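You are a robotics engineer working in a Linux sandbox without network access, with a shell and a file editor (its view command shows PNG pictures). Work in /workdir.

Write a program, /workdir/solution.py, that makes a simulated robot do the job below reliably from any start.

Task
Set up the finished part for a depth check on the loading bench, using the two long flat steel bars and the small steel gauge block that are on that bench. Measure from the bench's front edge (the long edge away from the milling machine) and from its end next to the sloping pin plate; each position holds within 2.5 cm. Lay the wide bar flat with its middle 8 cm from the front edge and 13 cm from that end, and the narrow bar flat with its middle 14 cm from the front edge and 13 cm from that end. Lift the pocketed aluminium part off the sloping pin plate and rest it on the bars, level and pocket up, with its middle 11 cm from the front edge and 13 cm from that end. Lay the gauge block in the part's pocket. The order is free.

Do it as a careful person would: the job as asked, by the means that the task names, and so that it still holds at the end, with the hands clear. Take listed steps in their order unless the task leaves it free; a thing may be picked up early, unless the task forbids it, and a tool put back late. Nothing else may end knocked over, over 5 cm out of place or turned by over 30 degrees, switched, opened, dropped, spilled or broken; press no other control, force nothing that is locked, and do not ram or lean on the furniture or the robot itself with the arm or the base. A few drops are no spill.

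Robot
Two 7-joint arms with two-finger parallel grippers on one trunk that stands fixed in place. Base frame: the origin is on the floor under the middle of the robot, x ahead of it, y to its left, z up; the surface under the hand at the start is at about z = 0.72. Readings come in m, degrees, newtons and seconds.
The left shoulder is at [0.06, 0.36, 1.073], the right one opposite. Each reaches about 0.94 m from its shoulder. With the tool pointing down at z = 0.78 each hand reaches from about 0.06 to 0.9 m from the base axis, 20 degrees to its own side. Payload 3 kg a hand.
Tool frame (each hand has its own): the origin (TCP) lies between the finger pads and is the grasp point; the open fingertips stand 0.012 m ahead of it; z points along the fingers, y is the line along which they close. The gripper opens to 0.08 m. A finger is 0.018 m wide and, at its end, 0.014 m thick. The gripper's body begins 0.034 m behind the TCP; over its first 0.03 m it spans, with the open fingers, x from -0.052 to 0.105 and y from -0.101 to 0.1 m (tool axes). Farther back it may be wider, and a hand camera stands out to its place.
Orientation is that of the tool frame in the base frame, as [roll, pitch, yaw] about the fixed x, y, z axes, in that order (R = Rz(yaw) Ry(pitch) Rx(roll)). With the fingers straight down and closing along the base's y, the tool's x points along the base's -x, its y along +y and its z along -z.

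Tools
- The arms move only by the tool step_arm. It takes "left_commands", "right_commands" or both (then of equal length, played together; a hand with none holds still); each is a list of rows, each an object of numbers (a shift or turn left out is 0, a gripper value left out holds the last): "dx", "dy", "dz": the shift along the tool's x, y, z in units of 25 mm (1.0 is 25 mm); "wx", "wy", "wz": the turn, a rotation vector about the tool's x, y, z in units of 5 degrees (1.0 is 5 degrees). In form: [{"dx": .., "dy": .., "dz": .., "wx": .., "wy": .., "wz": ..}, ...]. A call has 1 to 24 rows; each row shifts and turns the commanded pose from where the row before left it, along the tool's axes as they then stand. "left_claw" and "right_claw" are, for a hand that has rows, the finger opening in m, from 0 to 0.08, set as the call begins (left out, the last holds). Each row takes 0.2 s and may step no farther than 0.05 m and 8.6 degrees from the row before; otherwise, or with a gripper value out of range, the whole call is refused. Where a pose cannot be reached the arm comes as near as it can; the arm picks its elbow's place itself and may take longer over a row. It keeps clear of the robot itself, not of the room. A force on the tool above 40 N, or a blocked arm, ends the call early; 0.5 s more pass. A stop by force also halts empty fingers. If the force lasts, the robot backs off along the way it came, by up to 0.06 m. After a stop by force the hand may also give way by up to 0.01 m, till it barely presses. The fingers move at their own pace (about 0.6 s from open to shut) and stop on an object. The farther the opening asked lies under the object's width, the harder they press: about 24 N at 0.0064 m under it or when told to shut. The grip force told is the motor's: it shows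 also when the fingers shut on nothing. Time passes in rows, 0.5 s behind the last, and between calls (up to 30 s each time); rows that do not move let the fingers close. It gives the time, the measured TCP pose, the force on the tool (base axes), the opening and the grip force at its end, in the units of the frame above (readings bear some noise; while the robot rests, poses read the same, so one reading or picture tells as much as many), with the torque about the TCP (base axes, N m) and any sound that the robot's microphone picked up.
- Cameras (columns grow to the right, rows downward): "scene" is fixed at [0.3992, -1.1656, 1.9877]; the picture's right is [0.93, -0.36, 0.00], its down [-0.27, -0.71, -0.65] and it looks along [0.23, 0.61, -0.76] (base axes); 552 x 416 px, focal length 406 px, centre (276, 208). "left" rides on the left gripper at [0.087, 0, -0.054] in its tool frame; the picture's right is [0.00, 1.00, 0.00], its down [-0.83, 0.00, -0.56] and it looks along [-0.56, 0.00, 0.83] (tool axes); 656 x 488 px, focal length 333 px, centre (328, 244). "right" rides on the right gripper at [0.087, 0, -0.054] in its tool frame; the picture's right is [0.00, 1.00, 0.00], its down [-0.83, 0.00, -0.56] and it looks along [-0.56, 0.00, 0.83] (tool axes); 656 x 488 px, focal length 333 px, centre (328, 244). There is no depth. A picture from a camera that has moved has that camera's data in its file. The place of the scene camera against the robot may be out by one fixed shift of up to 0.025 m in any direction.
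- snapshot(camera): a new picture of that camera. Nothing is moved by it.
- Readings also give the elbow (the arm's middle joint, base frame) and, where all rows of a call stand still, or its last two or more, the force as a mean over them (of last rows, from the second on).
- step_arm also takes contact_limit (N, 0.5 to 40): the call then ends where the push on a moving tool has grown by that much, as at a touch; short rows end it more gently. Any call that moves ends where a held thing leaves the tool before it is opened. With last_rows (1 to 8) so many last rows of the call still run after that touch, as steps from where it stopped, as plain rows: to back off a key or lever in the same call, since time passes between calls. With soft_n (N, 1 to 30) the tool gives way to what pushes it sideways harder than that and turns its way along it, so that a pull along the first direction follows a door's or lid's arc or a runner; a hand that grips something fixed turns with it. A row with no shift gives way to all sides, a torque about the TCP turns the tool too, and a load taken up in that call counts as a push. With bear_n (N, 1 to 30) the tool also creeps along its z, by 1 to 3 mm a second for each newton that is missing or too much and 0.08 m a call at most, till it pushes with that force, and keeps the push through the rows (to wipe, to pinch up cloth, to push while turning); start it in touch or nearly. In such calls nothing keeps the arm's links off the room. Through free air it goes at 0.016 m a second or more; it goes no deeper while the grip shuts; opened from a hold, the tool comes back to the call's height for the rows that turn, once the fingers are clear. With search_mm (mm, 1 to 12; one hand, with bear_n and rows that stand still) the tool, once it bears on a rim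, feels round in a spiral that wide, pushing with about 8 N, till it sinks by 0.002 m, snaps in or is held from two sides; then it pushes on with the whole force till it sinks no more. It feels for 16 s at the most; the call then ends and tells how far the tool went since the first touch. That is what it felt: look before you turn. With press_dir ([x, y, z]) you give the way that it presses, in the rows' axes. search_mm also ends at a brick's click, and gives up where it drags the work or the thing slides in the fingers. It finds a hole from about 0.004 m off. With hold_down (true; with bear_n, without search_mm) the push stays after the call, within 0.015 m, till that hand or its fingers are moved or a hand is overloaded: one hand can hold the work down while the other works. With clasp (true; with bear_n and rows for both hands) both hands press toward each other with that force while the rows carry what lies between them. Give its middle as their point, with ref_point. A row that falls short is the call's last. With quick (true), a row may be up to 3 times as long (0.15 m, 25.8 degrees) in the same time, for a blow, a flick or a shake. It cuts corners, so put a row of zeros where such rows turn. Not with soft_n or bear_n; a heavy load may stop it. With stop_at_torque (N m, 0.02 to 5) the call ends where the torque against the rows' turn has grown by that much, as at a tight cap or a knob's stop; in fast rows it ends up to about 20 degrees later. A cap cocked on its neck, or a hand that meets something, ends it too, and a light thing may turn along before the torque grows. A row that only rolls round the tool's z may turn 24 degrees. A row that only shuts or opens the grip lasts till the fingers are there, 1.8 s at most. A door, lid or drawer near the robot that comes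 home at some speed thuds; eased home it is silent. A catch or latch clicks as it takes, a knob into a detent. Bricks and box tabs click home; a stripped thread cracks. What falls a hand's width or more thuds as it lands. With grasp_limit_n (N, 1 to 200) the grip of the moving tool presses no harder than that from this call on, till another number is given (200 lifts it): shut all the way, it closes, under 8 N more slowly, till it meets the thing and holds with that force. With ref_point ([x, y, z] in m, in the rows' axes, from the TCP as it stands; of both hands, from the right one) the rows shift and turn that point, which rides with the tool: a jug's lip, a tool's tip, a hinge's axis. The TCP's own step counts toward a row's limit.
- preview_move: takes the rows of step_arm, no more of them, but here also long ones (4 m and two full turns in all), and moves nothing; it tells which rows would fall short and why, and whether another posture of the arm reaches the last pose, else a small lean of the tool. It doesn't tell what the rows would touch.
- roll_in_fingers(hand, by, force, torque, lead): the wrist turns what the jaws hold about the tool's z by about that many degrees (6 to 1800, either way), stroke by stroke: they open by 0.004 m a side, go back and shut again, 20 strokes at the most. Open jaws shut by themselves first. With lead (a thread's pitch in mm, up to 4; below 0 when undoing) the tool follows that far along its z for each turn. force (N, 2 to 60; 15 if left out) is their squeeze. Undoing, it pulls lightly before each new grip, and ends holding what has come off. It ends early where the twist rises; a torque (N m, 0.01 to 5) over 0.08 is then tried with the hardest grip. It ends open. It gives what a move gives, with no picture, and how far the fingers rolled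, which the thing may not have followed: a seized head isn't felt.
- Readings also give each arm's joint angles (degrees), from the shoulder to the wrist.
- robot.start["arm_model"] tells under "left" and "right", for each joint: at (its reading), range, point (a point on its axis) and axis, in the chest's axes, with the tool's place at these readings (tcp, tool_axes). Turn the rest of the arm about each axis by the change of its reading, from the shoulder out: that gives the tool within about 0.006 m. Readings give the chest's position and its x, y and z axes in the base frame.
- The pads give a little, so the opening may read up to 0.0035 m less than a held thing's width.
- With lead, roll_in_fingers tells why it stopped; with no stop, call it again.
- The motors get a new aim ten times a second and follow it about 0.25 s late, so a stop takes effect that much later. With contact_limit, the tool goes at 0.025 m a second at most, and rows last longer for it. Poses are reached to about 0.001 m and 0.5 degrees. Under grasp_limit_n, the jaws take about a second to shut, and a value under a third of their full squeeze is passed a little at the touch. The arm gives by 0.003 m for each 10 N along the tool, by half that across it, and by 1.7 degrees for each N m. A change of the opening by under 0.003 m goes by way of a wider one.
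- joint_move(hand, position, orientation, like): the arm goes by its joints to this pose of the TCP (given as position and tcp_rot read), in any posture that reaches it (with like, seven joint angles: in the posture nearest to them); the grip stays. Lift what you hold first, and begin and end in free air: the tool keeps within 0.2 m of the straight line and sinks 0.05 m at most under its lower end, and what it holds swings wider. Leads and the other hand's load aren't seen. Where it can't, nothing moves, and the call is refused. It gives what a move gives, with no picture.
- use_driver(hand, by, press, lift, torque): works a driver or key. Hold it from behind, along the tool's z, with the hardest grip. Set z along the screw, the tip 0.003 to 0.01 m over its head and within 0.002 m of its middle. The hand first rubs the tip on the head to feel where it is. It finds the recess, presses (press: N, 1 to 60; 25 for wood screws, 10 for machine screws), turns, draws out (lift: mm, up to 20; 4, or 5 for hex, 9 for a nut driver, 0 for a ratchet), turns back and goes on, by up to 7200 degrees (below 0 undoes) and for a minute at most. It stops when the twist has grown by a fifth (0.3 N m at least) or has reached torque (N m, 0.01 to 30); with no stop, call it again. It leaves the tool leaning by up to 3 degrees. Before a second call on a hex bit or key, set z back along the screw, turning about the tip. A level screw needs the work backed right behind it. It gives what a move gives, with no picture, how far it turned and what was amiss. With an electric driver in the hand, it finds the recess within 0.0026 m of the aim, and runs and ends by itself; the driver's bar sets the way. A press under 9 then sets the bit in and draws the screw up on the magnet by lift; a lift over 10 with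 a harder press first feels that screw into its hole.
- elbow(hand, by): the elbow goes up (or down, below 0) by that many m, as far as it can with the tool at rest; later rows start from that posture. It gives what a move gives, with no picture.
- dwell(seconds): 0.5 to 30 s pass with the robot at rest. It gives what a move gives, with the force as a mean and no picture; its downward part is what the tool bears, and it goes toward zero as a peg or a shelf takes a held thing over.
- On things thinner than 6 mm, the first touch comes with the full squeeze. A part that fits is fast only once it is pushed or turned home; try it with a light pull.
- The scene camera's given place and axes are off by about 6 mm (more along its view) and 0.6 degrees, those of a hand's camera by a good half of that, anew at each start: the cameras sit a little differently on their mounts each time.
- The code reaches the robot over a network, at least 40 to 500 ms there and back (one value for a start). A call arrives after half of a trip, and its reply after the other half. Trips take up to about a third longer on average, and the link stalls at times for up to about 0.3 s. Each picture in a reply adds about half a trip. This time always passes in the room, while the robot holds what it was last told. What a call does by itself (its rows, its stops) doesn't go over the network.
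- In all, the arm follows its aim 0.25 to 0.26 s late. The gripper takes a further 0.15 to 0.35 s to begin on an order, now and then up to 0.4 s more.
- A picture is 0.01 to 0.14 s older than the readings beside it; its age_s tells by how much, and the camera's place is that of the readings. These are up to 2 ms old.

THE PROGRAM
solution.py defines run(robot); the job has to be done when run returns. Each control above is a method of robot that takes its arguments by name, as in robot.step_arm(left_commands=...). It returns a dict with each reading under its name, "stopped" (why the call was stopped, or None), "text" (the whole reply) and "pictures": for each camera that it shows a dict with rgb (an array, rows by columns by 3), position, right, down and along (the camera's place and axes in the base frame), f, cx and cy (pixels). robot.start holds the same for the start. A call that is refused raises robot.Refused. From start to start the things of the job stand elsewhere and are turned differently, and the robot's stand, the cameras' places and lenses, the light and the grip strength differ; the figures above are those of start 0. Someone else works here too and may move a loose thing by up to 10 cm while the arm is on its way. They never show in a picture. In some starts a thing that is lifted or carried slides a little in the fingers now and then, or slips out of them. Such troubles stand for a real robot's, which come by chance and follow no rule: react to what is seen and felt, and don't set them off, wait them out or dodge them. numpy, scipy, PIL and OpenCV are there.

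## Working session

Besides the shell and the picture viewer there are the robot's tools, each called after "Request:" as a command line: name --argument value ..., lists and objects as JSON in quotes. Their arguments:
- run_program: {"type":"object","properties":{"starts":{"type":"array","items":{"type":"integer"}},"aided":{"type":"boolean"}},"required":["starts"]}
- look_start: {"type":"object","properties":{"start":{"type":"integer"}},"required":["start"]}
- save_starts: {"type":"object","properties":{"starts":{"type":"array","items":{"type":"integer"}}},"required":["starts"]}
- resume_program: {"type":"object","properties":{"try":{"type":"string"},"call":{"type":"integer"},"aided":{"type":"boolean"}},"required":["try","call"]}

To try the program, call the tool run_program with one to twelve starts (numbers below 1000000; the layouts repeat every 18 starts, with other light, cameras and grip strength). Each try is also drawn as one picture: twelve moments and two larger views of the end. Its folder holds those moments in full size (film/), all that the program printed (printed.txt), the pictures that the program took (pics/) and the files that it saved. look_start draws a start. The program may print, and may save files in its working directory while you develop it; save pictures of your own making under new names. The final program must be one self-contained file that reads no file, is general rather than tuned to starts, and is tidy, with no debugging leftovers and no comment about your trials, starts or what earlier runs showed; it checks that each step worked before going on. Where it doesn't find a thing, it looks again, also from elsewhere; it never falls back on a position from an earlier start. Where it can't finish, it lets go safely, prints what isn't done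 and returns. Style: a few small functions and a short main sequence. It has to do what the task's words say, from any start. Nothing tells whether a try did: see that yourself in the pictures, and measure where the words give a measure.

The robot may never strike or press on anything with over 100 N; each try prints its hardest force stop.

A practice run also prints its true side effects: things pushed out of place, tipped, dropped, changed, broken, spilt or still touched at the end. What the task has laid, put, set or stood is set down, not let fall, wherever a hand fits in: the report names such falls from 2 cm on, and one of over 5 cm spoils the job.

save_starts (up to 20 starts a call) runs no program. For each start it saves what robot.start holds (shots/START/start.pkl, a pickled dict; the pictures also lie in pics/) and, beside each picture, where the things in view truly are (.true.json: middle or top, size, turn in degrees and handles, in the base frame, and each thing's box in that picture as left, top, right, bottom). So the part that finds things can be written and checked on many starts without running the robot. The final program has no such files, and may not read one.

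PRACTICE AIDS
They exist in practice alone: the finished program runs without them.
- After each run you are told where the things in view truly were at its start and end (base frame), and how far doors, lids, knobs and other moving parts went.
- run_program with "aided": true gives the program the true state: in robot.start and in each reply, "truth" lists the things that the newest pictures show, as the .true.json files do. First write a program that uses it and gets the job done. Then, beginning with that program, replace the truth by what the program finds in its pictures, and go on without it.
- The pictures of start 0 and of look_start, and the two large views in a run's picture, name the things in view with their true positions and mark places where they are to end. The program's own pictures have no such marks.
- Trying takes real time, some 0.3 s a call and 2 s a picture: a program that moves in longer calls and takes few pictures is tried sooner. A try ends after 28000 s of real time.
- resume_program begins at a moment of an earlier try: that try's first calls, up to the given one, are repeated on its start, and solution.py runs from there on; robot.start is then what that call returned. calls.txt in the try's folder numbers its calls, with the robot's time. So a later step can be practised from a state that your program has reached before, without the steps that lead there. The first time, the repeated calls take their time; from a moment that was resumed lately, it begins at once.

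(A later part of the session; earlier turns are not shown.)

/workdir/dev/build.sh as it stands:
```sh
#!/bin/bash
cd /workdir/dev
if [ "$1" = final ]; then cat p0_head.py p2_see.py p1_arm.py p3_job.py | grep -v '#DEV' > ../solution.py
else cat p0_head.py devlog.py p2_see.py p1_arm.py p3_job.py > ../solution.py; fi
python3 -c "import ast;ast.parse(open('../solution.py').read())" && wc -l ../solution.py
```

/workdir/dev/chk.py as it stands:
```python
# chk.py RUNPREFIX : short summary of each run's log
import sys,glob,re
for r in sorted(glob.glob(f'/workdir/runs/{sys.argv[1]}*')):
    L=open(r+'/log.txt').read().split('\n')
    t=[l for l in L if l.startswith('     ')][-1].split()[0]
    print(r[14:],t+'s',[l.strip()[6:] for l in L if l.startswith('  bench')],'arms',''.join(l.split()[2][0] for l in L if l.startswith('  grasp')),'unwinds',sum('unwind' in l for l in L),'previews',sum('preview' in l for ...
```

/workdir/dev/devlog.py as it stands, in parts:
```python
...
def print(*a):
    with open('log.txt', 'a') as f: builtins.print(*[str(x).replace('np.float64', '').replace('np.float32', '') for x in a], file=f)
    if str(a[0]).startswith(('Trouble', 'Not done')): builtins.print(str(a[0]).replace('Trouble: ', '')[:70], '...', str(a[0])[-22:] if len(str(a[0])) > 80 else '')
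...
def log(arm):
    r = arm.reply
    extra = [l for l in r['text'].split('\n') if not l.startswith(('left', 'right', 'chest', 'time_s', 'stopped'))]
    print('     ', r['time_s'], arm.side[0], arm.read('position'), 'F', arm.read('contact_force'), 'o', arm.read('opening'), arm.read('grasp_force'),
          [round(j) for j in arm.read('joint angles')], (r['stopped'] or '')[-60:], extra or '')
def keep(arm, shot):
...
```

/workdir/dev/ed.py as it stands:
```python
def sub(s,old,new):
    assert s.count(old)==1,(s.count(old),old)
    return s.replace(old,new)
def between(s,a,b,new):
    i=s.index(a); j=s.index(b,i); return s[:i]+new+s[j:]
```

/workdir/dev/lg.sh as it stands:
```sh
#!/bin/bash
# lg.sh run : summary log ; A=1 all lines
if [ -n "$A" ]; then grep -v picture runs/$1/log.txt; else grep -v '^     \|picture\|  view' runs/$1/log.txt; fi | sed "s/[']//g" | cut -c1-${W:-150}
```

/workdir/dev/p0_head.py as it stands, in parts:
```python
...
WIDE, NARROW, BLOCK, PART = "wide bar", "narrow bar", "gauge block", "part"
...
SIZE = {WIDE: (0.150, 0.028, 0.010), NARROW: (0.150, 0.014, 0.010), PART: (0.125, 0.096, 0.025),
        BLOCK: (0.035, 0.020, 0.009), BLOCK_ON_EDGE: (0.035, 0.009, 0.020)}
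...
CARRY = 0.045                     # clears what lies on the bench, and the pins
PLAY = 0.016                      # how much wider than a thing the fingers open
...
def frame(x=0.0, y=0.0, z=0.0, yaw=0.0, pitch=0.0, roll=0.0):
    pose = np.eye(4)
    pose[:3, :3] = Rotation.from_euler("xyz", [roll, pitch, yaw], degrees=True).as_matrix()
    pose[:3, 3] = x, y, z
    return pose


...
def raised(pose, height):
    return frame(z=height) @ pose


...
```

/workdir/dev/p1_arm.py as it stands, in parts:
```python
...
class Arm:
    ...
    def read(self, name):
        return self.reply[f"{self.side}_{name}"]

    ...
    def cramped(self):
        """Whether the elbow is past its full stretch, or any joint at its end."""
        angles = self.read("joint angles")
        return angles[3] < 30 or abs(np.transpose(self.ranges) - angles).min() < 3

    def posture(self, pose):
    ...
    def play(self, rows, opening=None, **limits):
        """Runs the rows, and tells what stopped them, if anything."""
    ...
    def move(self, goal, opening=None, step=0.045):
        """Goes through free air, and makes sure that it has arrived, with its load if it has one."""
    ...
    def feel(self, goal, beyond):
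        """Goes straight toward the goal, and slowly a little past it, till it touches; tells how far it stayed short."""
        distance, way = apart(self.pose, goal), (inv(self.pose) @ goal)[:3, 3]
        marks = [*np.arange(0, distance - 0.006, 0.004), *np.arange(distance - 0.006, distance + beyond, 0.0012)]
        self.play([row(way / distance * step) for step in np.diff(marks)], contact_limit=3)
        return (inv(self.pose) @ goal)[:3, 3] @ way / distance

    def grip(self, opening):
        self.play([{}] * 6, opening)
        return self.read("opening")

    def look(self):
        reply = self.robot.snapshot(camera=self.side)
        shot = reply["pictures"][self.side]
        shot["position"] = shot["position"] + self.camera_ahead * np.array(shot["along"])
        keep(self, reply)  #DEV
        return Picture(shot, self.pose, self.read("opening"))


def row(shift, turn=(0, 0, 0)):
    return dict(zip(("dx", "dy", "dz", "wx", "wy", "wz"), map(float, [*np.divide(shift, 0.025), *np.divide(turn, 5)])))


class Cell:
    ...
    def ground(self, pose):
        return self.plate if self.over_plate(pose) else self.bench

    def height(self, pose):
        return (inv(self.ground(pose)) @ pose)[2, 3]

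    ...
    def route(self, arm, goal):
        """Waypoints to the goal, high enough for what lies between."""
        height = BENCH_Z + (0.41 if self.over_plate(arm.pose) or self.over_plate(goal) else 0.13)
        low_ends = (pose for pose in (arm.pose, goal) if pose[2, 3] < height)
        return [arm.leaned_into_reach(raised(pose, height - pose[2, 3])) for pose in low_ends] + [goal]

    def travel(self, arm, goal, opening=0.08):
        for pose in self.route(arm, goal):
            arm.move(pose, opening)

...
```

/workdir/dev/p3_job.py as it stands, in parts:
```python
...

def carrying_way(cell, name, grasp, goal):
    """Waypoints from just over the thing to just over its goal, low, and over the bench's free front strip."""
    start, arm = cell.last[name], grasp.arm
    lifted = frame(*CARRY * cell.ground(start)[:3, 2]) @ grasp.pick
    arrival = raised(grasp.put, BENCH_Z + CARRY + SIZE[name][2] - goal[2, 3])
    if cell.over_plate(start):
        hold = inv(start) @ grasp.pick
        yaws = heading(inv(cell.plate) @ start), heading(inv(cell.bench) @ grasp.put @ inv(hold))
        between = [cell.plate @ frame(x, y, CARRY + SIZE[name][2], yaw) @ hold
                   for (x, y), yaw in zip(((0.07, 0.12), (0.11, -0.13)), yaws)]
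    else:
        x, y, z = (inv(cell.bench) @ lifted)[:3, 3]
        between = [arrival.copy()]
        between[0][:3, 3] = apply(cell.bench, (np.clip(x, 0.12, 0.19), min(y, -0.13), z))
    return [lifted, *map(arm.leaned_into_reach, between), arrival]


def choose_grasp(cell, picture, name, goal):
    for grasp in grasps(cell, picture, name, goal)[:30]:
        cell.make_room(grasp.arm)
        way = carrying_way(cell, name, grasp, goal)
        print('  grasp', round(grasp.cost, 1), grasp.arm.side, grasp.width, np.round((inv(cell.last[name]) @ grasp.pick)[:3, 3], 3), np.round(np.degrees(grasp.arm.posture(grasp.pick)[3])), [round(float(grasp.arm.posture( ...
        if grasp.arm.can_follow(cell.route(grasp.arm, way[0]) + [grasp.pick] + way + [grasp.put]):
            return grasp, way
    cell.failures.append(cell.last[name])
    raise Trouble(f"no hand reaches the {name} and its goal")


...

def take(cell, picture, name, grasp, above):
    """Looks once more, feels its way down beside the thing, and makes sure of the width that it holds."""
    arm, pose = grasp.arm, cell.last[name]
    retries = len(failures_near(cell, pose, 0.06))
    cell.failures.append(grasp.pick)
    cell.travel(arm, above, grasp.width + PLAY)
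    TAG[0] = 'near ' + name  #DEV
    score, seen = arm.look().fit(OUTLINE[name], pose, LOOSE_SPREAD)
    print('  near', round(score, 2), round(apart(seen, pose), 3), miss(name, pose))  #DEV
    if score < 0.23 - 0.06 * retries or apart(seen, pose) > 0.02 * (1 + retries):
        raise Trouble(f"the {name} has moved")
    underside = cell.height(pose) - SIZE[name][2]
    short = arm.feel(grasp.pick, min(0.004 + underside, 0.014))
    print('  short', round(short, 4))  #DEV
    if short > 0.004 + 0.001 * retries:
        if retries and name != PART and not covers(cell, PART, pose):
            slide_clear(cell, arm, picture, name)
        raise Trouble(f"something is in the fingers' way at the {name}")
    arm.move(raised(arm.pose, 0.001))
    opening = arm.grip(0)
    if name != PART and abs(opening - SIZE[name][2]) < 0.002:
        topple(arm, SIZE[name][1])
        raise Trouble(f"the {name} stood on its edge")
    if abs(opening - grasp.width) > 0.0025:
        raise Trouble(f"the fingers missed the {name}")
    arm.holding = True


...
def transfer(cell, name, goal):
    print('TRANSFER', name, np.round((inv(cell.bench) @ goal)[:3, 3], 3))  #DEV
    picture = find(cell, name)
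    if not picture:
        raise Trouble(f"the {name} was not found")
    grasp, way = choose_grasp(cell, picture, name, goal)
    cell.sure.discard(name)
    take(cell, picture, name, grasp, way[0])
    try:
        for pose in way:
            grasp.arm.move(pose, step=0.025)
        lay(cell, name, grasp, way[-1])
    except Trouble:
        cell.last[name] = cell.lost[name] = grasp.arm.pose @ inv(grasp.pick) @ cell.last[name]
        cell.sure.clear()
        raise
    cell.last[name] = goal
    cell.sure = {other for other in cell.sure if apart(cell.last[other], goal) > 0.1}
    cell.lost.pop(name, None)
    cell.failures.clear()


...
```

```bash
cd /workdir; python3 dev/chk.py 019
```

```text
019_start77 298.7s ['right 0.51 0.0052 e4 -3 y0.2', 'left 0.51 -0.0005 e2 -2 y-0.1'] arms rrrrr unwinds 0 previews 0 surveys 4
019_start78 463.8s ['right 0.51 0.001 e1 -5 y-0.1', 'left 0.5 0.0067 e2 2 y-0.2'] arms rrrrrrrr unwinds 0 previews 0 surveys 5
019_start79 2449.3s ['right 0.51 -0.0033 e-2 -3 y-0.3', 'left 0.5 0.0016 e-9 -0 y0.1'] arms rrrrrrrrrrrrrrrrrrrrrrrrrrrrrrrrrrrrrrrrrrrrrrrrrrrrrrrrrrrrrrrrrrrrrrrrrrrrrrrrrrrrrrrrrrrrrrrrrrrrrrrrrrrrrrrrrrrrrrrrrrrrrrrrrrrrrrrrrrrrrrrrrrrrrrrrrrrrrrrrrrrrrrrrrrrrrrrrrrrrrrrrrrrrrrrrrrrrrrrrrrrrrrrrrrrrrrrrrrrrrrrrrrrrrrrrrrrrrrrrrrrrrrrrrrrrrrrrrrrrrrrrrrrrr unwinds 1 previews 245 surveys 50
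019_start80 318.1s ['right 0.52 -0.0107 e4 -0 y-0.2', 'left 0.54 0.0018 e5 -1 y-0.3'] arms rrrrrr unwinds 0 previews 0 surveys 4
019_start81 676.4s ['right 0.51 0.0044 e0 -1 y-0.2', 'left 0.53 -0.0007 e-5 -2 y-0.1'] arms rrrrrrrrrrrlr unwinds 0 previews 4 surveys 4
019_start82 249.3s ['right 0.43 -0.0004 e1 5 y0.2', 'left 0.47 -0.0068 e1 0 y-0.1'] arms rrrr unwinds 0 previews 0 surveys 4
019_start83 531.9s ['right 0.52 0.0052 e3 -0 y-0.1', 'left 0.48 0.0054 e3 1 y-0.1'] arms rrrrrrlrrrrrrrrrrr unwinds 0 previews 10 surveys 4
019_start84 447.5s ['right 0.55 0.0066 e-3 -1 y0.3', 'left 0.5 0.0005 e-0 -3 y-0.4'] arms rrrrrrrrr unwinds 0 previews 0 surveys 5
019_start85 394.1s ['right 0.5 -0.0002 e-3 0 y-0.3', 'left 0.5 -0.0034 e-2 -1 y0.4'] arms rrrrr unwinds 0 previews 0 surveys 4
019_start86 322.4s ['right 0.48 -0.0066 e-1 -5 y0.2', 'left 0.45 -0.0014 e0 0 y-0.2'] arms rrlr unwinds 0 previews 0 surveys 7
019_start87 536.8s ['right 0.49 0.0015 e3 -1 y-0.1', 'left 0.44 0.0026 e-1 1 y0.2'] arms rrrrrrlr unwinds 0 previews 0 surveys 4
019_start88 360.6s ['right 0.52 0.0019 e-1 1 y-0.2', 'left 0.49 -0.0108 e3 -1 y0.1'] arms rrlrr unwinds 0 previews 0 surveys 5
```

```bash
cd /workdir; W=175 dev/lg.sh 019_start79 | grep -v "survey\|inspect wide\|inspect narrow\|inspect gauge" | awk '/^   preview/{n++; if(n>1) {getline; next}} /^TRANSFER/{n=0} {print}' | awk '/^  grasp/{g=$0; c++; next} {if(g){print g, "x" c; g=""; c=0} print}' | sed -n 18,120p | sed 's/\[((.*//' | cut -c1-175
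```

```text
  short 0.0021
TRANSFER part [ 0.11  -0.13   0.035]
  inspect part 0.56 e-7 2 -2 y0 t14/14 
  grasp 30.4 right 0.0235 [0.    0.036 0.002] [ -0. -14.   0.] [0.641, -26.169, 0.573, 11.477] x1
  near 0.4 0.01 e-8 2 -1 y0 t14/14
  short -0.0009
Trouble: the right hand lost its load
  inspect part 0.41 e-6 1 -1 y0 t14/14 
TRANSFER part [ 0.11  -0.13   0.035]
  inspect part 0.45 e-7 2 -2 y0 t14/14 
  grasp 33.2 right 0.0235 [0.015 0.036 0.002] [ -0. -14.   0.] [0.626, -25.904, 0.565, 12.593] x1
  near 0.4 0.01 e-7 2 -1 y0 t14/14
  short -0.001
Trouble: the right hand lost its load
  inspect part 0.36 e-7 2 -2 y0 t14/14 
TRANSFER part [ 0.11  -0.13   0.035]
  inspect part 0.39 e-7 1 -2 y0 t14/14 
  grasp 39.7 right 0.0235 [0.    0.036 0.002] [ -0. -14.   0.] [0.638, -26.194, 0.573, 11.477] x1
  near 0.42 0.01 e-7 1 -1 y0 t14/14
  short -0.001
Trouble: the right hand lost its load
  inspect part 0.3 e-7 2 -1 y0 t14/14 
TRANSFER part [ 0.11  -0.13   0.035]
  inspect part 0.31 e-6 2 -2 y-0 t14/14 
  grasp 40.9 right 0.0235 [ 0.    -0.036  0.002] [ -0. -14.   0.] [0.615, -31.901, 0.515, 7.596] x1
   preview right 11 right hand would fall short: row 5, 6, 7 (row 5: the arm would meet the other arm; short by 0.066 m and 0.0 degrees; another posture of the arm reaches the
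  grasp 48.4 right 0.0235 [-0.015  0.036  0.002] [ -0. -14.   0.] [0.65, -26.798, 0.581, 10.39] x1
  near 0.41 0.01 e-7 2 -1 y-0 t14/14
  short -0.0009
Trouble: the right arm stopped: stopped in row 4 (right hand): the held thing left the tool; the commanded pose is now the measured one
  inspect part 0.31 e-6 1 -2 y0 t14/14 
TRANSFER part [ 0.11  -0.13   0.035]
  inspect part 0.32 e-6 1 -1 y0 t14/14 
  grasp 43.3 right 0.0235 [ 0.    -0.036  0.002] [ -0. -14.   0.] [0.617, -31.669, 0.515, 7.596] x1
   preview right 11 right hand would fall short: row 5, 6, 7, 8 (row 5: the arm would meet the other arm; short by 0.061 m and 0.0 degrees; another posture of the arm reaches 
  grasp 49.8 right 0.0235 [ 0.015 -0.036  0.002] [ -0. -14.   0.] [0.602, -31.38, 0.506, 8.768] x1
  near 0.4 0.01 e-7 1 -1 y0 t14/14
  short -0.0012
Trouble: the right arm stopped: stopped in row 3 (right hand): the held thing left the tool; the commanded pose is now the measured one
  inspect part 0.28 e-6 1 -2 y0 t14/14 
  inspect part 0.27 e-6 0 -2 y0 t14/14 
  inspect part 0.13 e484 -825 -214 y-2 t0/14 
  inspect part 0.12 e267 -195 77 y1 t14/14 
  inspect part 0.14 e494 -424 -223 y90 t4/14 
  inspect part 0.29 e-27 4 -8 y0 t14/14 
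  inspect part 0.29 e-28 -4 -8 y1 t14/14 
TRANSFER part [ 0.11  -0.13   0.035]
  inspect part 0.29 e-7 1 -1 y-0 t14/14 
  inspect part 0.28 e-6 0 -2 y0 t14/14 
  inspect part 0.13 e484 -826 -214 y-2 t0/14 
  inspect part 0.15 e266 -196 76 y-2 t12/14 
  inspect part 0.14 e495 -424 -224 y-90 t2/14 
  inspect part 0.27 e-4 4 -2 y0 t14/14 
  inspect part 0.28 e-29 -4 -7 y0 t14/14 
  grasp 39.8 right 0.0235 [-0.     0.036  0.002] [ -0. -14.   0.] [0.616, -31.925, 0.515, 7.596] x1
   preview right 11 right hand would fall short: row 5, 6, 7, 8 (row 5: the arm would meet the other arm; short by 0.12 m and 0.0 degrees; another posture of the arm reaches t
  grasp 46.7 right 0.0235 [-0.    -0.036  0.002] [ -0. -14.   0.] [0.637, 153.544, 0.515, 7.596] x1
  near 0.47 0.004 e-7 1 -1 y-0 t14/14
  short 0.0327
Trouble: something is in the fingers way at the part
  inspect part 0.32 e-6 1 -2 y0 t14/14 
TRANSFER part [ 0.11  -0.13   0.035]
  inspect part 0.32 e-7 1 -2 y0 t14/14 
  grasp 47.5 right 0.0235 [ 0.    -0.036  0.002] [ -0. -14.   0.] [0.616, -31.808, 0.515, 7.596] x1
   preview right 11 right hand would fall short: row 5, 6, 7, 8 (row 5: the arm would meet the other arm; short by 0.112 m and 0.0 degrees; another posture of the arm reaches 
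  grasp 52.9 right 0.0235 [ 0.015 -0.036  0.002] [ -0. -14.   0.] [0.602, -31.521, 0.506, 8.768] x1
  near 0.46 0.004 e-7 1 -1 y0 t14/14
  short -0.0009
Trouble: the right arm stopped: stopped in row 2 (right hand): the held thing left the tool; the commanded pose is now the measured one
  inspect part 0.28 e-7 2 -1 y0 t14/14 
  inspect part 0.28 e-6 1 -2 y0 t14/14 
  inspect part 0.13 e484 -822 -214 y-2 t0/14 
  inspect part 0.09 e364 -111 118 y-89 t9/14 
  inspect part 0.14 e491 -420 -217 y90 t5/14 
  inspect part 0.27 e-26 5 -8 y0 t14/14 
  inspect part 0.28 e-28 -3 -7 y0 t14/14 
TRANSFER part [ 0.11  -0.13   0.035]
  inspect part 0.28 e-6 2 -2 y-1 t18/14 
  inspect part 0.27 e-7 1 -2 y0 t14/14 
  inspect part 0.13 e484 -822 -214 y-2 t0/14 
  inspect part 0.11 e380 -224 112 y1 t14/14 
  inspect part 0.11 e490 -420 -217 y-88 t0/14 
  inspect part 0.27 e-4 5 -2 y-0 t14/14 
  inspect part 0.29 e-28 -3 -7 y0 t14/14 
  grasp 22.6 right 0.0235 [ 0.    -0.036  0.002] [ -0. -14.   0.] [0.603, -33.171, 0.515, 7.596] x1
   preview right 11 right hand would fall short: row 4, 5, 6, 7, 8 (row 4: the arm would meet the other arm; short by 0.058 m and 7.0 degrees; another posture of the arm reach
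  grasp 30.3 right 0.0235 [ 0.    -0.036  0.002] [ -0. -14.   0.] [0.603, 146.829, 0.573, 11.477] x1
Trouble: the right arm fell short
  inspect part 0.28 e-6 1 -2 y0 t14/14 
  inspect part 0.28 e-7 2 -1 y0 t14/14 
  inspect part 0.13 e485 -822 -214 y-2 t0/14 
  inspect part 0.1 e271 -198 100 y0 t14/14 
  inspect part 0.13 e494 -420 -223 y-90 t3/14 
  inspect part 0.27 e-4 5 -2 y-0 t14/14 
  inspect part 0.28 e-5 -3 -2 y0 t14/14 
TRANSFER part [ 0.11  -0.13   0.035]
  inspect part 0.32 e-7 2 -1 y0 t14/14 
  grasp 38.5 right 0.0235 [ 0.    -0.036  0.002] [ -0. -14.   0.] [0.613, -31.497, 0.515, 7.596] x1
   preview right 11 right hand would fall short: row 4, 5, 6, 7, 8 (row 4: the arm would meet the other arm; short by 0.045 m and 6.0 degrees; another posture of the arm reach
  grasp 45.9 right 0.0235 [ 0.015 -0.036  0.002] [ -0. -14.   0.] [0.598, -31.203, 0.506, 8.768] x1
Trouble: the right arm fell short
  unwind
  inspect part 0.32 e-7 1 -1 y-0 t14/14 
```

```bash
cd /workdir; grep -n -B14 -A12 "force\b.*\|stops so far: 1" -m1 runs/019_start81/log.txt | cut -c1-220 | sed 's/\[((.*//'
```

```text
349-      546.0 r [0.603, -0.4368, 0.9008] F [0.4, -0.6, 0.2] o 0.0801 0.1 [-136, -31, 126, 117, 27, 59, -26]  
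350-    picture 48 inspect gauge block cpu 51
351-  inspect gauge block 0.49 e0 1 3 y1 t0/0 
352-TRANSFER part [ 0.11  -0.13   0.035]
353-      551.4 r [0.3397, -0.6599, 1.2793] F [-0.3, -0.6, 0.3] o 0.0801 0.1 [-145, 52, 133, 110, -37, 107, 19]  
354-  view left 15 0 [0.038 0.073 0.27 ]
355-      555.7 l [0.5114, 0.2036, 1.1624] F [-0.3, -0.1, 0.0] o 0.0802 0.1 [4, -8, 13, 113, 5, 86, 16]  
356-    picture 49 inspect part cpu 52
357-  inspect part 0.53 e-4 -1 -0 y0 t17/16 
358-  grasp 6.3 left 0.0235 [0.    0.036 0.002] [ -6. -16.   0.] [0.319, 72.549, 0.578, -11.748]
359-      560.9 l [0.4766, 0.2381, 1.1295] F [-0.1, -0.8, 0.3] o 0.0402 0.0 [3, -32, 12, 145, 10, 50, 21]  
360-      562.2 l [0.4757, 0.2358, 1.0518] F [-0.9, -0.3, -0.2] o 0.0402 0.1 [4, -27, 13, 153, 12, 36, 20]  
361-    picture 50 near part cpu 54
362-  near 0.35 0.001 e-4 -1 -0 y0 t17/16
363:      567.4 l [0.4855, 0.2396, 1.007] F [0.1, 1.0, 0.3] o 0.0402 0.1 [4, -20, 12, 155, 13, 28, 18]  after the stop); the commanded pose is now the measured one ['stops so far: 1, the hardest at 40 N']
364-  short -0.0008
365-      569.4 l [0.4858, 0.2395, 1.0075] F [-0.3, 0.1, -0.2] o 0.0402 0.0 [4, -20, 12, 155, 13, 28, 18]  ['stops so far: 1, the hardest at 40 N']
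366-      571.7 l [0.4854, 0.2397, 1.0075] F [-1.9, 1.2, -0.1] o 0.0238 26.4 [4, -20, 12, 155, 13, 29, 17]  ['stops so far: 1, the hardest at 40 N']
367-      573.0 l [0.4754, 0.2379, 1.0519] F [0.5, 0.5, -6.9] o 0.0238 26.2 [4, -27, 13, 153, 11, 37, 21]  ['stops so far: 1, the hardest at 40 N']
368-      574.6 l [0.5046, 0.2838, 1.0544] F [-0.5, 0.0, -6.5] o 0.0239 25.4 [-2, -22, 12, 149, 4, 39, 20]  ['stops so far: 1, the hardest at 40 N']
369-      579.3 l [0.5842, -0.0021, 1.074] F [0.4, 0.1, -6.2] o 0.0239 26.1 [15, 10, 22, 109, -16, 51, -44]  ['stops so far: 1, the hardest at 40 N']
370-      583.5 l [0.6045, -0.0017, 0.792] F [1.3, 0.3, -6.2] o 0.0239 26.4 [17, 43, 18, 102, -20, 39, -45]  ['stops so far: 1, the hardest at 40 N']
371-      584.4 l [0.6064, -0.001, 0.7915] F [0.2, 0.3, -6.2] o 0.0239 25.9 [17, 43, 18, 101, -19, 39, -45]  ['stops so far: 1, the hardest at 40 N']
372-      586.9 l [0.607, -0.0021, 0.7654] F [0.0, -0.3, -5.7] o 0.024 26.1 [18, 46, 17, 100, -20, 37, -45] ose now lies on the row's line, as far along as the tool got ['stops so far: 1, the hardest at 40 N']
373-  short 0.0084
374-      588.9 l [0.606, -0.0018, 0.7656] F [-0.7, 0.4, -6.1] o 0.024 25.8 [18, 46, 17, 100, -20, 37, -44]  ['stops so far: 1, the hardest at 40 N']
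375-      591.2 l [0.6065, -0.0021, 0.7656] F [-0.8, 0.4, -0.9] o 0.0317 0.1 [18, 46, 17, 100, -20, 37, -44]  ['stops so far: 1, the hardest at 40 N']
```

```bash
cd /workdir; grep -A7 "near 0.4.* t14/14" runs/019_start79/log.txt | grep -v "^--" | cut -c1-140 | head -64; grep -n "stops so far: 1" -m1 runs/019_start81/log.txt | cut -c1-30; sed -n 1,400p runs/019_start81/calls.txt | grep -i "force" | cut -c1-400 | head -3
```

```text
  near 0.4 0.01 e-8 2 -1 y0 t14/14
      199.8 r [0.3405, 0.3248, 0.9672] F [-0.3, -0.9, 0.1] o 0.0401 0.1 [53, 40, 24, 80, -32, 62, -4] ose now lies on the row's line, as far
  short -0.0009
      200.5 r [0.3404, 0.325, 0.9683] F [0.4, 0.4, 0.2] o 0.0401 0.0 [53, 40, 24, 80, -32, 62, -4]  
      202.7 r [0.3465, 0.3241, 0.97] F [10.5, 2.2, 1.8] o 0.0239 37.2 [53, 40, 24, 80, -32, 62, -4]  
      203.9 r [0.3224, 0.3248, 1.0108] F [-1.7, 0.8, -2.4] o 0.0 28.6 [54, 37, 25, 79, -31, 66, -4]  
Trouble: the right hand lost its load
      204.7 r [0.3242, 0.3243, 1.0105] F [-0.7, 0.3, -0.6] o 0.0 28.9 [54, 37, 25, 79, -31, 66, -4] ng left the tool; the commanded pose is 
  near 0.4 0.01 e-7 2 -1 y0 t14/14
      274.2 r [0.339, 0.3083, 0.9668] F [0.8, -0.6, 0.7] o 0.0399 0.6 [44, 40, 34, 84, -39, 62, 0] ose now lies on the row's line, as far al
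  short -0.001
      275.0 r [0.3388, 0.3087, 0.9677] F [0.7, 0.6, -0.1] o 0.0398 0.0 [44, 40, 34, 84, -39, 62, 0]  
      277.1 r [0.3464, 0.3078, 0.9699] F [12.6, 3.0, 1.5] o 0.0239 36.9 [44, 40, 34, 84, -40, 63, 0]  
      278.3 r [0.3331, 0.3073, 1.0173] F [2.9, -2.0, 3.7] o 0.0001 28.7 [44, 36, 35, 83, -37, 66, -1]  
Trouble: the right hand lost its load
      279.1 r [0.3222, 0.3094, 1.0092] F [-0.5, -0.1, 0.3] o 0.0001 28.6 [44, 36, 36, 84, -37, 66, -1] ng left the tool; the commanded pose 
  near 0.42 0.01 e-7 1 -1 y0 t14/14
      345.4 r [0.3406, 0.3223, 0.9672] F [0.3, -0.1, 0.9] o 0.0399 0.1 [39, 46, 46, 79, -49, 68, 3] ose now lies on the row's line, as far a
  short -0.001
      346.2 r [0.3405, 0.3222, 0.9683] F [0.3, 0.4, -0.8] o 0.0399 0.1 [39, 46, 46, 79, -49, 68, 3]  
      348.5 r [0.3464, 0.3218, 0.9698] F [11.8, 2.4, 2.1] o 0.0239 36.9 [38, 46, 45, 79, -49, 68, 3]  
      349.7 r [0.3322, 0.3198, 1.016] F [2.3, -0.9, 2.6] o 0.0 28.2 [39, 43, 47, 78, -47, 72, 2]  
Trouble: the right hand lost its load
      350.4 r [0.3229, 0.3217, 1.0096] F [0.2, 0.6, 0.0] o 0.0 28.6 [39, 43, 47, 79, -46, 72, 2] ng left the tool; the commanded pose is now
  near 0.41 0.01 e-7 2 -1 y-0 t14/14
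      418.9 r [0.341, 0.3339, 0.9673] F [-0.1, -0.2, -0.5] o 0.0398 0.0 [-93, -42, 158, 78, 2, 58, -20] ose now lies on the row's line, as f
  short -0.0009
      419.6 r [0.3402, 0.3347, 0.9684] F [-0.2, 0.0, 0.5] o 0.0398 0.1 [-93, -42, 158, 78, 2, 58, -20]  
      421.8 r [0.3465, 0.3337, 0.9698] F [9.3, 0.1, 3.0] o 0.0239 37.3 [-93, -42, 157, 77, 2, 58, -21]  
      423.0 r [0.3278, 0.3332, 1.0094] F [6.5, -0.9, -2.6] o 0.0254 36.8 [-86, -40, 149, 77, 6, 63, -23]  
      424.2 r [0.3317, 0.3322, 1.0104] F [-0.1, 0.0, 0.5] o 0.0 28.0 [-84, -41, 146, 77, 9, 63, -24] ng left the tool; the commanded pose is
Trouble: the right arm stopped: stopped in row 4 (right hand): the held thing left the tool; the commanded pose is now the measured one
  near 0.4 0.01 e-7 1 -1 y0 t14/14
      493.5 r [0.3402, 0.3067, 0.9669] F [-0.1, 0.4, 0.3] o 0.0399 0.0 [-87, -38, 150, 86, 6, 55, -24] ose now lies on the row's line, as fa
  short -0.0012
      494.2 r [0.3393, 0.306, 0.9682] F [-0.8, 0.3, 0.7] o 0.0399 0.1 [-87, -38, 150, 87, 6, 55, -24]  
      496.6 r [0.3464, 0.305, 0.9699] F [12.7, 4.4, 0.6] o 0.0237 37.2 [-87, -38, 150, 87, 6, 54, -24]  
      498.4 r [0.3184, 0.3077, 1.0074] F [-0.6, 0.9, -0.2] o 0.0 28.7 [-79, -37, 142, 86, 9, 60, -25] ng left the tool; the commanded pose i
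Trouble: the right arm stopped: stopped in row 3 (right hand): the held thing left the tool; the commanded pose is now the measured one
      499.2 r [0.319, 0.3078, 1.0078] F [0.3, 0.4, -0.3] o 0.0 28.7 [-79, -37, 142, 86, 10, 60, -25] ng left the tool; the commanded pose is
  near 0.47 0.004 e-7 1 -1 y-0 t14/14
      728.9 r [0.3313, 0.3213, 0.9996] F [0.3, -0.7, 0.0] o 0.0403 0.1 [-95, -36, 162, 81, -3, 60, -198]  
  short 0.0327
Trouble: something is in the fingers' way at the part
      730.5 r [0.3318, 0.3211, 1.0599] F [0.0, -0.1, 0.2] o 0.0403 0.0 [-87, -36, 150, 76, 4, 68, -203]  
      731.6 r [0.3314, 0.3212, 1.1301] F [0.0, -1.6, 1.1] o 0.0799 0.1 [-88, -35, 148, 66, 5, 77, -205]  
      737.1 r [0.3341, -0.0345, 1.1839] F [0.6, 0.2, 0.0] o 0.0799 0.0 [-85, 34, 147, 130, -27, 77, -90]  
      742.5 r [0.3393, -0.5714, 1.2661] F [-0.4, -0.2, 0.3] o 0.0799 0.1 [-142, 60, 141, 121, -35, 107, 6]  
  near 0.46 0.004 e-7 1 -1 y0 t14/14
      780.9 r [0.3408, 0.3062, 0.9673] F [-0.1, 0.1, 0.8] o 0.0401 0.1 [27, 54, 63, 83, -64, 75, -172] ose now lies on the row's line, as fa
  short -0.0009
      781.6 r [0.3409, 0.306, 0.9682] F [-0.1, -0.5, -0.6] o 0.0401 0.0 [27, 54, 63, 83, -63, 75, -172]  
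      784.0 r [0.3462, 0.3058, 0.9696] F [10.0, 3.2, 3.0] o 0.0238 36.8 [27, 54, 63, 82, -64, 75, -172]  
      785.3 r [0.3276, 0.3044, 1.01] F [5.7, -1.0, 1.6] o 0.0251 37.0 [27, 50, 65, 82, -60, 78, -172]  
      786.1 r [0.3206, 0.3061, 1.0093] F [0.4, -0.2, -0.4] o 0.0 28.5 [27, 50, 65, 82, -60, 78, -172] ng left the tool; the commanded pose i
Trouble: the right arm stopped: stopped in row 2 (right hand): the held thing left the tool; the commanded pose is now the measured one
  near 0.43 0.01 e-7 2 -1 y0 t14/14
      1184.1 r [0.34, 0.3024, 0.9671] F [1.1, 0.1, 0.6] o 0.0397 0.0 [35, 43, 46, 85, -49, 66, 4] ose now lies on the row's line, as far alo
  short -0.0009
      1184.9 r [0.3398, 0.3025, 0.9681] F [0.4, -0.3, -0.5] o 0.0397 0.0 [35, 43, 46, 85, -49, 66, 4]  
      1187.1 r [0.3464, 0.3024, 0.9702] F [11.5, 2.5, 2.8] o 0.0238 36.7 [35, 43, 46, 85, -49, 66, 4]  
      1188.3 r [0.3296, 0.302, 1.0139] F [0.7, -0.3, 1.3] o 0.0 28.3 [36, 40, 48, 84, -46, 70, 3]  
Trouble: the right hand lost its load
      1189.0 r [0.322, 0.3038, 1.0091] F [0.5, -0.2, 0.9] o 0.0 28.4 [36, 40, 48, 84, -46, 70, 3] ng left the tool; the commanded pose is no
363:      567.4 l [0.4855, 0.2
```

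```bash
cd /workdir; grep -n "567\.\|562\." runs/019_start81/calls.txt | cut -c1-500; python3 - <<'E'
import glob,re
import numpy as np
for r in sorted(glob.glob('/workdir/runs/01[4589]_start*')):
    L=open(r+'/log.txt').read().split('\n'); o=[]
    if r.endswith('79'): continue
    for i,l in enumerate(L):
        if l.startswith('  near') and l.endswith(('/14','/16','/15')):
            try:
                a,b=[re.match(r'\s+[\d.]+ ([rl]) \[(.*?)\] F \[(.*?)\] o ([\d.]+) ([\d.]+)',L[i+k]) for k in (3,4)]
                d=np.array(eval(b[2]))-eval(a[2]); 
                res=next((k for k in range(5,14) if L[i+k].startswith(('Trouble','  short'))),None)
                o.append('%s dx%.1f F%.0f g%.0f %s'%(a[1],d[0]*1000,eval(b[3])[0],float(b[5]),'ok' if res is None or L[i+res].startswith('  short') else 'SLIP@%d'%(res-5)))
            except Exception as e: pass
    print(r[-11:],o)
E
```

```text
285:285 562.2 s step_arm
286:286 562.5 s snapshot
287:287 567.4 s step_arm
014_start17 ['r dx-0.4 F-2 g29 ok']
014_start21 ['l dx-0.3 F-2 g23 ok']
014_start25 ['r dx0.0 F1 g22 ok']
014_start33 ['l dx-0.4 F-3 g31 ok']
014_start38 ['l dx0.9 F4 g27 ok']
014_start40 ['r dx0.2 F1 g23 ok']
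014_start48 []
014_start49 ['r dx-0.9 F-3 g26 ok']
014_start50 ['l dx0.3 F2 g37 ok']
014_start51 ['l dx-0.4 F-2 g36 ok']
014_start52 ['l dx-0.5 F-2 g21 ok']
014_start53 ['r dx3.5 F6 g27 SLIP@4']
015_start48 ['r dx4.3 F7 g31 SLIP@1']
015_start54 ['r dx3.7 F6 g22 SLIP@1', 'r dx0.7 F2 g22 SLIP@5']
015_start55 ['r dx-1.0 F-2 g40 SLIP@2', 'r dx-0.2 F-2 g40 ok']
015_start56 ['l dx3.0 F11 g33 SLIP@4']
015_start57 ['l dx1.8 F4 g42 ok']
015_start58 ['r dx7.3 F13 g26 ok']
015_start59 ['r dx-0.5 F-2 g44 ok']
015_start60 ['r dx2.1 F5 g36 SLIP@1']
015_start61 ['r dx1.8 F3 g35 ok']
015_start62 ['r dx0.8 F3 g25 ok']
015_start63 ['r dx0.7 F2 g40 ok']
015_start64 ['r dx1.8 F3 g28 ok']
018_start65 ['l dx-0.2 F-1 g29 ok']
018_start66 ['l dx1.9 F7 g36 SLIP@1', 'r dx2.1 F4 g36 SLIP@2', 'l dx1.2 F4 g36 ok']
018_start67 ['r dx-0.9 F-3 g37 ok']
018_start68 ['l dx-0.1 F-1 g40 ok']
018_start69 ['l dx-0.9 F-1 g24 ok']
018_start70 ['l dx-0.5 F-3 g41 ok']
018_start71 ['l dx-0.8 F-2 g24 ok']
018_start72 ['l dx-1.2 F-2 g42 ok']
018_start73 ['r dx-0.3 F-1 g40 ok']
018_start74 ['l dx-0.4 F-3 g38 SLIP@1', 'l dx-0.3 F-2 g38 ok']
018_start75 ['l dx0.0 F-1 g44 ok']
018_start76 ['l dx-0.3 F-2 g25 ok']
019_start77 ['r dx-0.2 F-0 g36 ok']
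019_start78 ['r dx0.5 F3 g28 ok']
019_start80 ['r dx-1.4 F-3 g27 ok']
019_start81 ['r dx2.8 F5 g25 SLIP@1', 'r dx3.5 F8 g26 SLIP@1', 'r dx3.1 F5 g27 SLIP@3', 'l dx-0.4 F-2 g26 ok']
019_start82 ['r dx-0.7 F-2 g35 ok']
019_start83 ['r dx-0.5 F-2 g42 SLIP@1', 'l dx-0.5 F-3 g42 ok']
019_start84 ['r dx0.9 F3 g36 ok']
019_start85 ['r dx1.4 F4 g34 ok']
019_start86 ['l dx-0.3 F-1 g38 ok']
019_start87 ['l dx-0.4 F-2 g41 ok']
019_start88 ['l dx-0.2 F-1 g40 SLIP@3', 'r dx-0.3 F-2 g40 ok']
```

```bash
cd /workdir/dev; python3 - <<'E'
from ed import *
s=open('p1_arm.py').read()
s=sub(s,'''        """Whether the elbow is past its full stretch, or any joint at its end."""
        angles = self.read("joint angles")
        return angles[3] < 30 or abs(np.transpose(self.ranges) - angles).min() < 3
''','''        """Whether the shoulder has turned over, the elbow is past its full stretch, or any joint is at its end."""
        angles = self.read("joint angles")
        return abs(angles[2]) > 100 or angles[3] < 30 or abs(np.transpose(self.ranges) - angles).min() < 3
''')
s=sub(s,'''    def look(self):
''','''    def clamp(self):
        """Shuts the fingers, and gives way to the side that they draw the hand to; tells the width that they hold."""
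        before = self.pose
        self.grip(0)
        self.play([row((0, (inv(before) @ self.pose)[1, 3], 0))])
        return self.read("opening")

    def look(self):
''')
s=sub(s,"(r['stopped'] or '')","XX") if False else s
open('p1_arm.py','w').write(s)

s=open('devlog.py').read()
s=sub(s,"(r['stopped'] or '')[-60:], extra or '')","(r['stopped'] or '')[:200 if 'after the stop' in (r['stopped'] or '') else 60], [e for e in extra if 'so far' not in e] or '')")
open('devlog.py','w').write(s)

s=open('p3_job.py').read()
s=sub(s,'''def carrying_way(cell, name, grasp, goal):
''','''def approach(cell, grasp):
    return frame(*CARRY * cell.ground(grasp.pick)[:3, 2]) @ grasp.pick


def carrying_way(cell, name, grasp, goal):
''')
s=sub(s,"    lifted = frame(*CARRY * cell.ground(start)[:3, 2]) @ grasp.pick\n","    lifted = raised(grasp.pick, CARRY)\n")
s=sub(s,"cell.route(grasp.arm, way[0]) + [grasp.pick]","cell.route(grasp.arm, approach(cell, grasp)) + [grasp.pick]")
s=sub(s,"def take(cell, picture, name, grasp, above):","def take(cell, picture, name, grasp):")
s=sub(s,"    cell.travel(arm, above, grasp.width + PLAY)\n","    cell.travel(arm, approach(cell, grasp), grasp.width + PLAY)\n")
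s=sub(s,'''    underside = cell.height(pose) - SIZE[name][2]
    short = arm.feel(grasp.pick, min(0.004 + underside, 0.014))
''','''    across, underside = grasp.pick[:3, 1], cell.height(pose) - SIZE[name][2]
    centring = frame(*across * (across @ (seen - pose)[:3, 3]) * 0.6)
    arm.move(centring @ approach(cell, grasp))
    short = arm.feel(centring @ grasp.pick, min(0.004 + underside, 0.014))
''')
s=sub(s,'''    opening = arm.grip(0)
    if name != PART''','''    opening = arm.clamp()
    if name != PART''')
s=sub(s,"    take(cell, picture, name, grasp, way[0])\n","    take(cell, picture, name, grasp)\n")
open('p3_job.py','w').write(s)
E
./build.sh; cd ..; W=170 dev/lg.sh 019_start83 | tail -32 | sed 's/\[((.*//'
```

```text
888 ../solution.py
  grasp 59.0 right 0.035 [0.    0.    0.006] [ 15. -26.   0.] [0.711, 162.854, 0.532, 97.1]
   preview right 12 right hand would fall short: row 5, 6, 7, 8, 9, 10 (row 5: joint 1, 7 at its end (1 is at the shoulder); short by 0.007 m and 21.0 degrees; another po
  grasp 64.0 right 0.035 [0.    0.    0.006] [ 18. -31.   0.] [0.704, 163.506, 0.525, 95.981]
   preview right 14 right hand would fall short: row 5, 6, 7, 8, 9, 10, 11, 12 (row 5: joint 1, 7 at its end (1 is at the shoulder); short by 0.004 m and 13.0 degrees; an
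  grasp 68.0 right 0.035 [0.    0.    0.006] [ 15. -26.   0.] [0.711, 162.854, 0.688, -73.268]
   preview right 17 right hand would fall short: row 5, 6, 7, 8, 9 (row 5: joint 1, 7 at its end (1 is at the shoulder); short by 0.007 m and 21.0 degrees; another postur
  grasp 76.1 right 0.035 [0.    0.    0.006] [ 18. -31.   0.] [0.704, 163.506, 0.708, -72.632]
   preview right 18 right hand would fall short: row 5, 6, 7, 8, 9, 10, 11 (row 5: joint 1, 7 at its end (1 is at the shoulder); short by 0.004 m and 13.0 degrees; anothe
Trouble: no hand reaches the gauge block and its goal
TRANSFER gauge block [ 0.114 -0.131  0.034]
  inspect gauge block 0.39 e0 1 3 y-0 t0/0 
  grasp 63.2 right 0.035 [0.    0.    0.006] [ 14. -26.   0.] [0.71, 162.325, 0.532, 97.1]
   preview right 12 right hand would fall short: row 5, 6, 7, 8, 9, 10 (row 5: joint 1, 7 at its end (1 is at the shoulder); short by 0.007 m and 21.0 degrees; another po
  grasp 68.2 right 0.035 [0.    0.    0.006] [ 17. -32.   0.] [0.703, 162.966, 0.525, 95.981]
   preview right 14 right hand would fall short: row 5, 6, 7, 8, 9, 10, 11, 12 (row 5: joint 1, 7 at its end (1 is at the shoulder); short by 0.004 m and 13.0 degrees; an
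  grasp 72.3 right 0.035 [0.    0.    0.006] [ 14. -26.   0.] [0.71, 162.325, 0.688, -73.268]
   preview right 17 right hand would fall short: row 5, 6, 7, 8, 9 (row 5: joint 1, 7 at its end (1 is at the shoulder); short by 0.007 m and 21.0 degrees; another postur
  grasp 74.7 right 0.035 [0.   0.   0.01] [  5. -24.   0.] [0.712, 158.482, 0.54, 98.23]
   preview right 12 right hand would fall short: row 5, 6, 7, 8, 9 (row 5: joint 1, 7 at its end (1 is at the shoulder); short by 0.003 m and 8.0 degrees; another posture
  grasp 80.3 right 0.035 [0.    0.    0.006] [ 17. -32.   0.] [0.703, 162.966, 0.708, -72.632]
   preview right 18 right hand would fall short: row 5, 6, 7, 8, 9, 10, 11 (row 5: joint 1, 7 at its end (1 is at the shoulder); short by 0.004 m and 13.0 degrees; anothe
  grasp 82.7 right 0.035 [0.   0.   0.01] [  5. -24.   0.] [0.712, 158.482, 0.667, -73.973]
   preview right 17 right hand would fall short: row 5, 6, 7, 8, 9 (row 5: joint 1, 7 at its end (1 is at the shoulder); short by 0.003 m and 8.0 degrees; another posture
  grasp 111.5 right 0.02 [0.   0.   0.01] [-21. -30.   0.] [0.711, 80.572, 0.525, 95.981]
  near 0.6 0.005 e0 1 3 y-0 t0/0
  short -0.0036
  short 0.0148
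  short 0.0128
  short 0.0064
  inspect part 0.61 e3 1 -1 y-0 t0/0 
  inspect gauge block 0.44 e3 2 0 y-1 t0/0 
Done: the part rests on both bars, with the block in its pocket.
```

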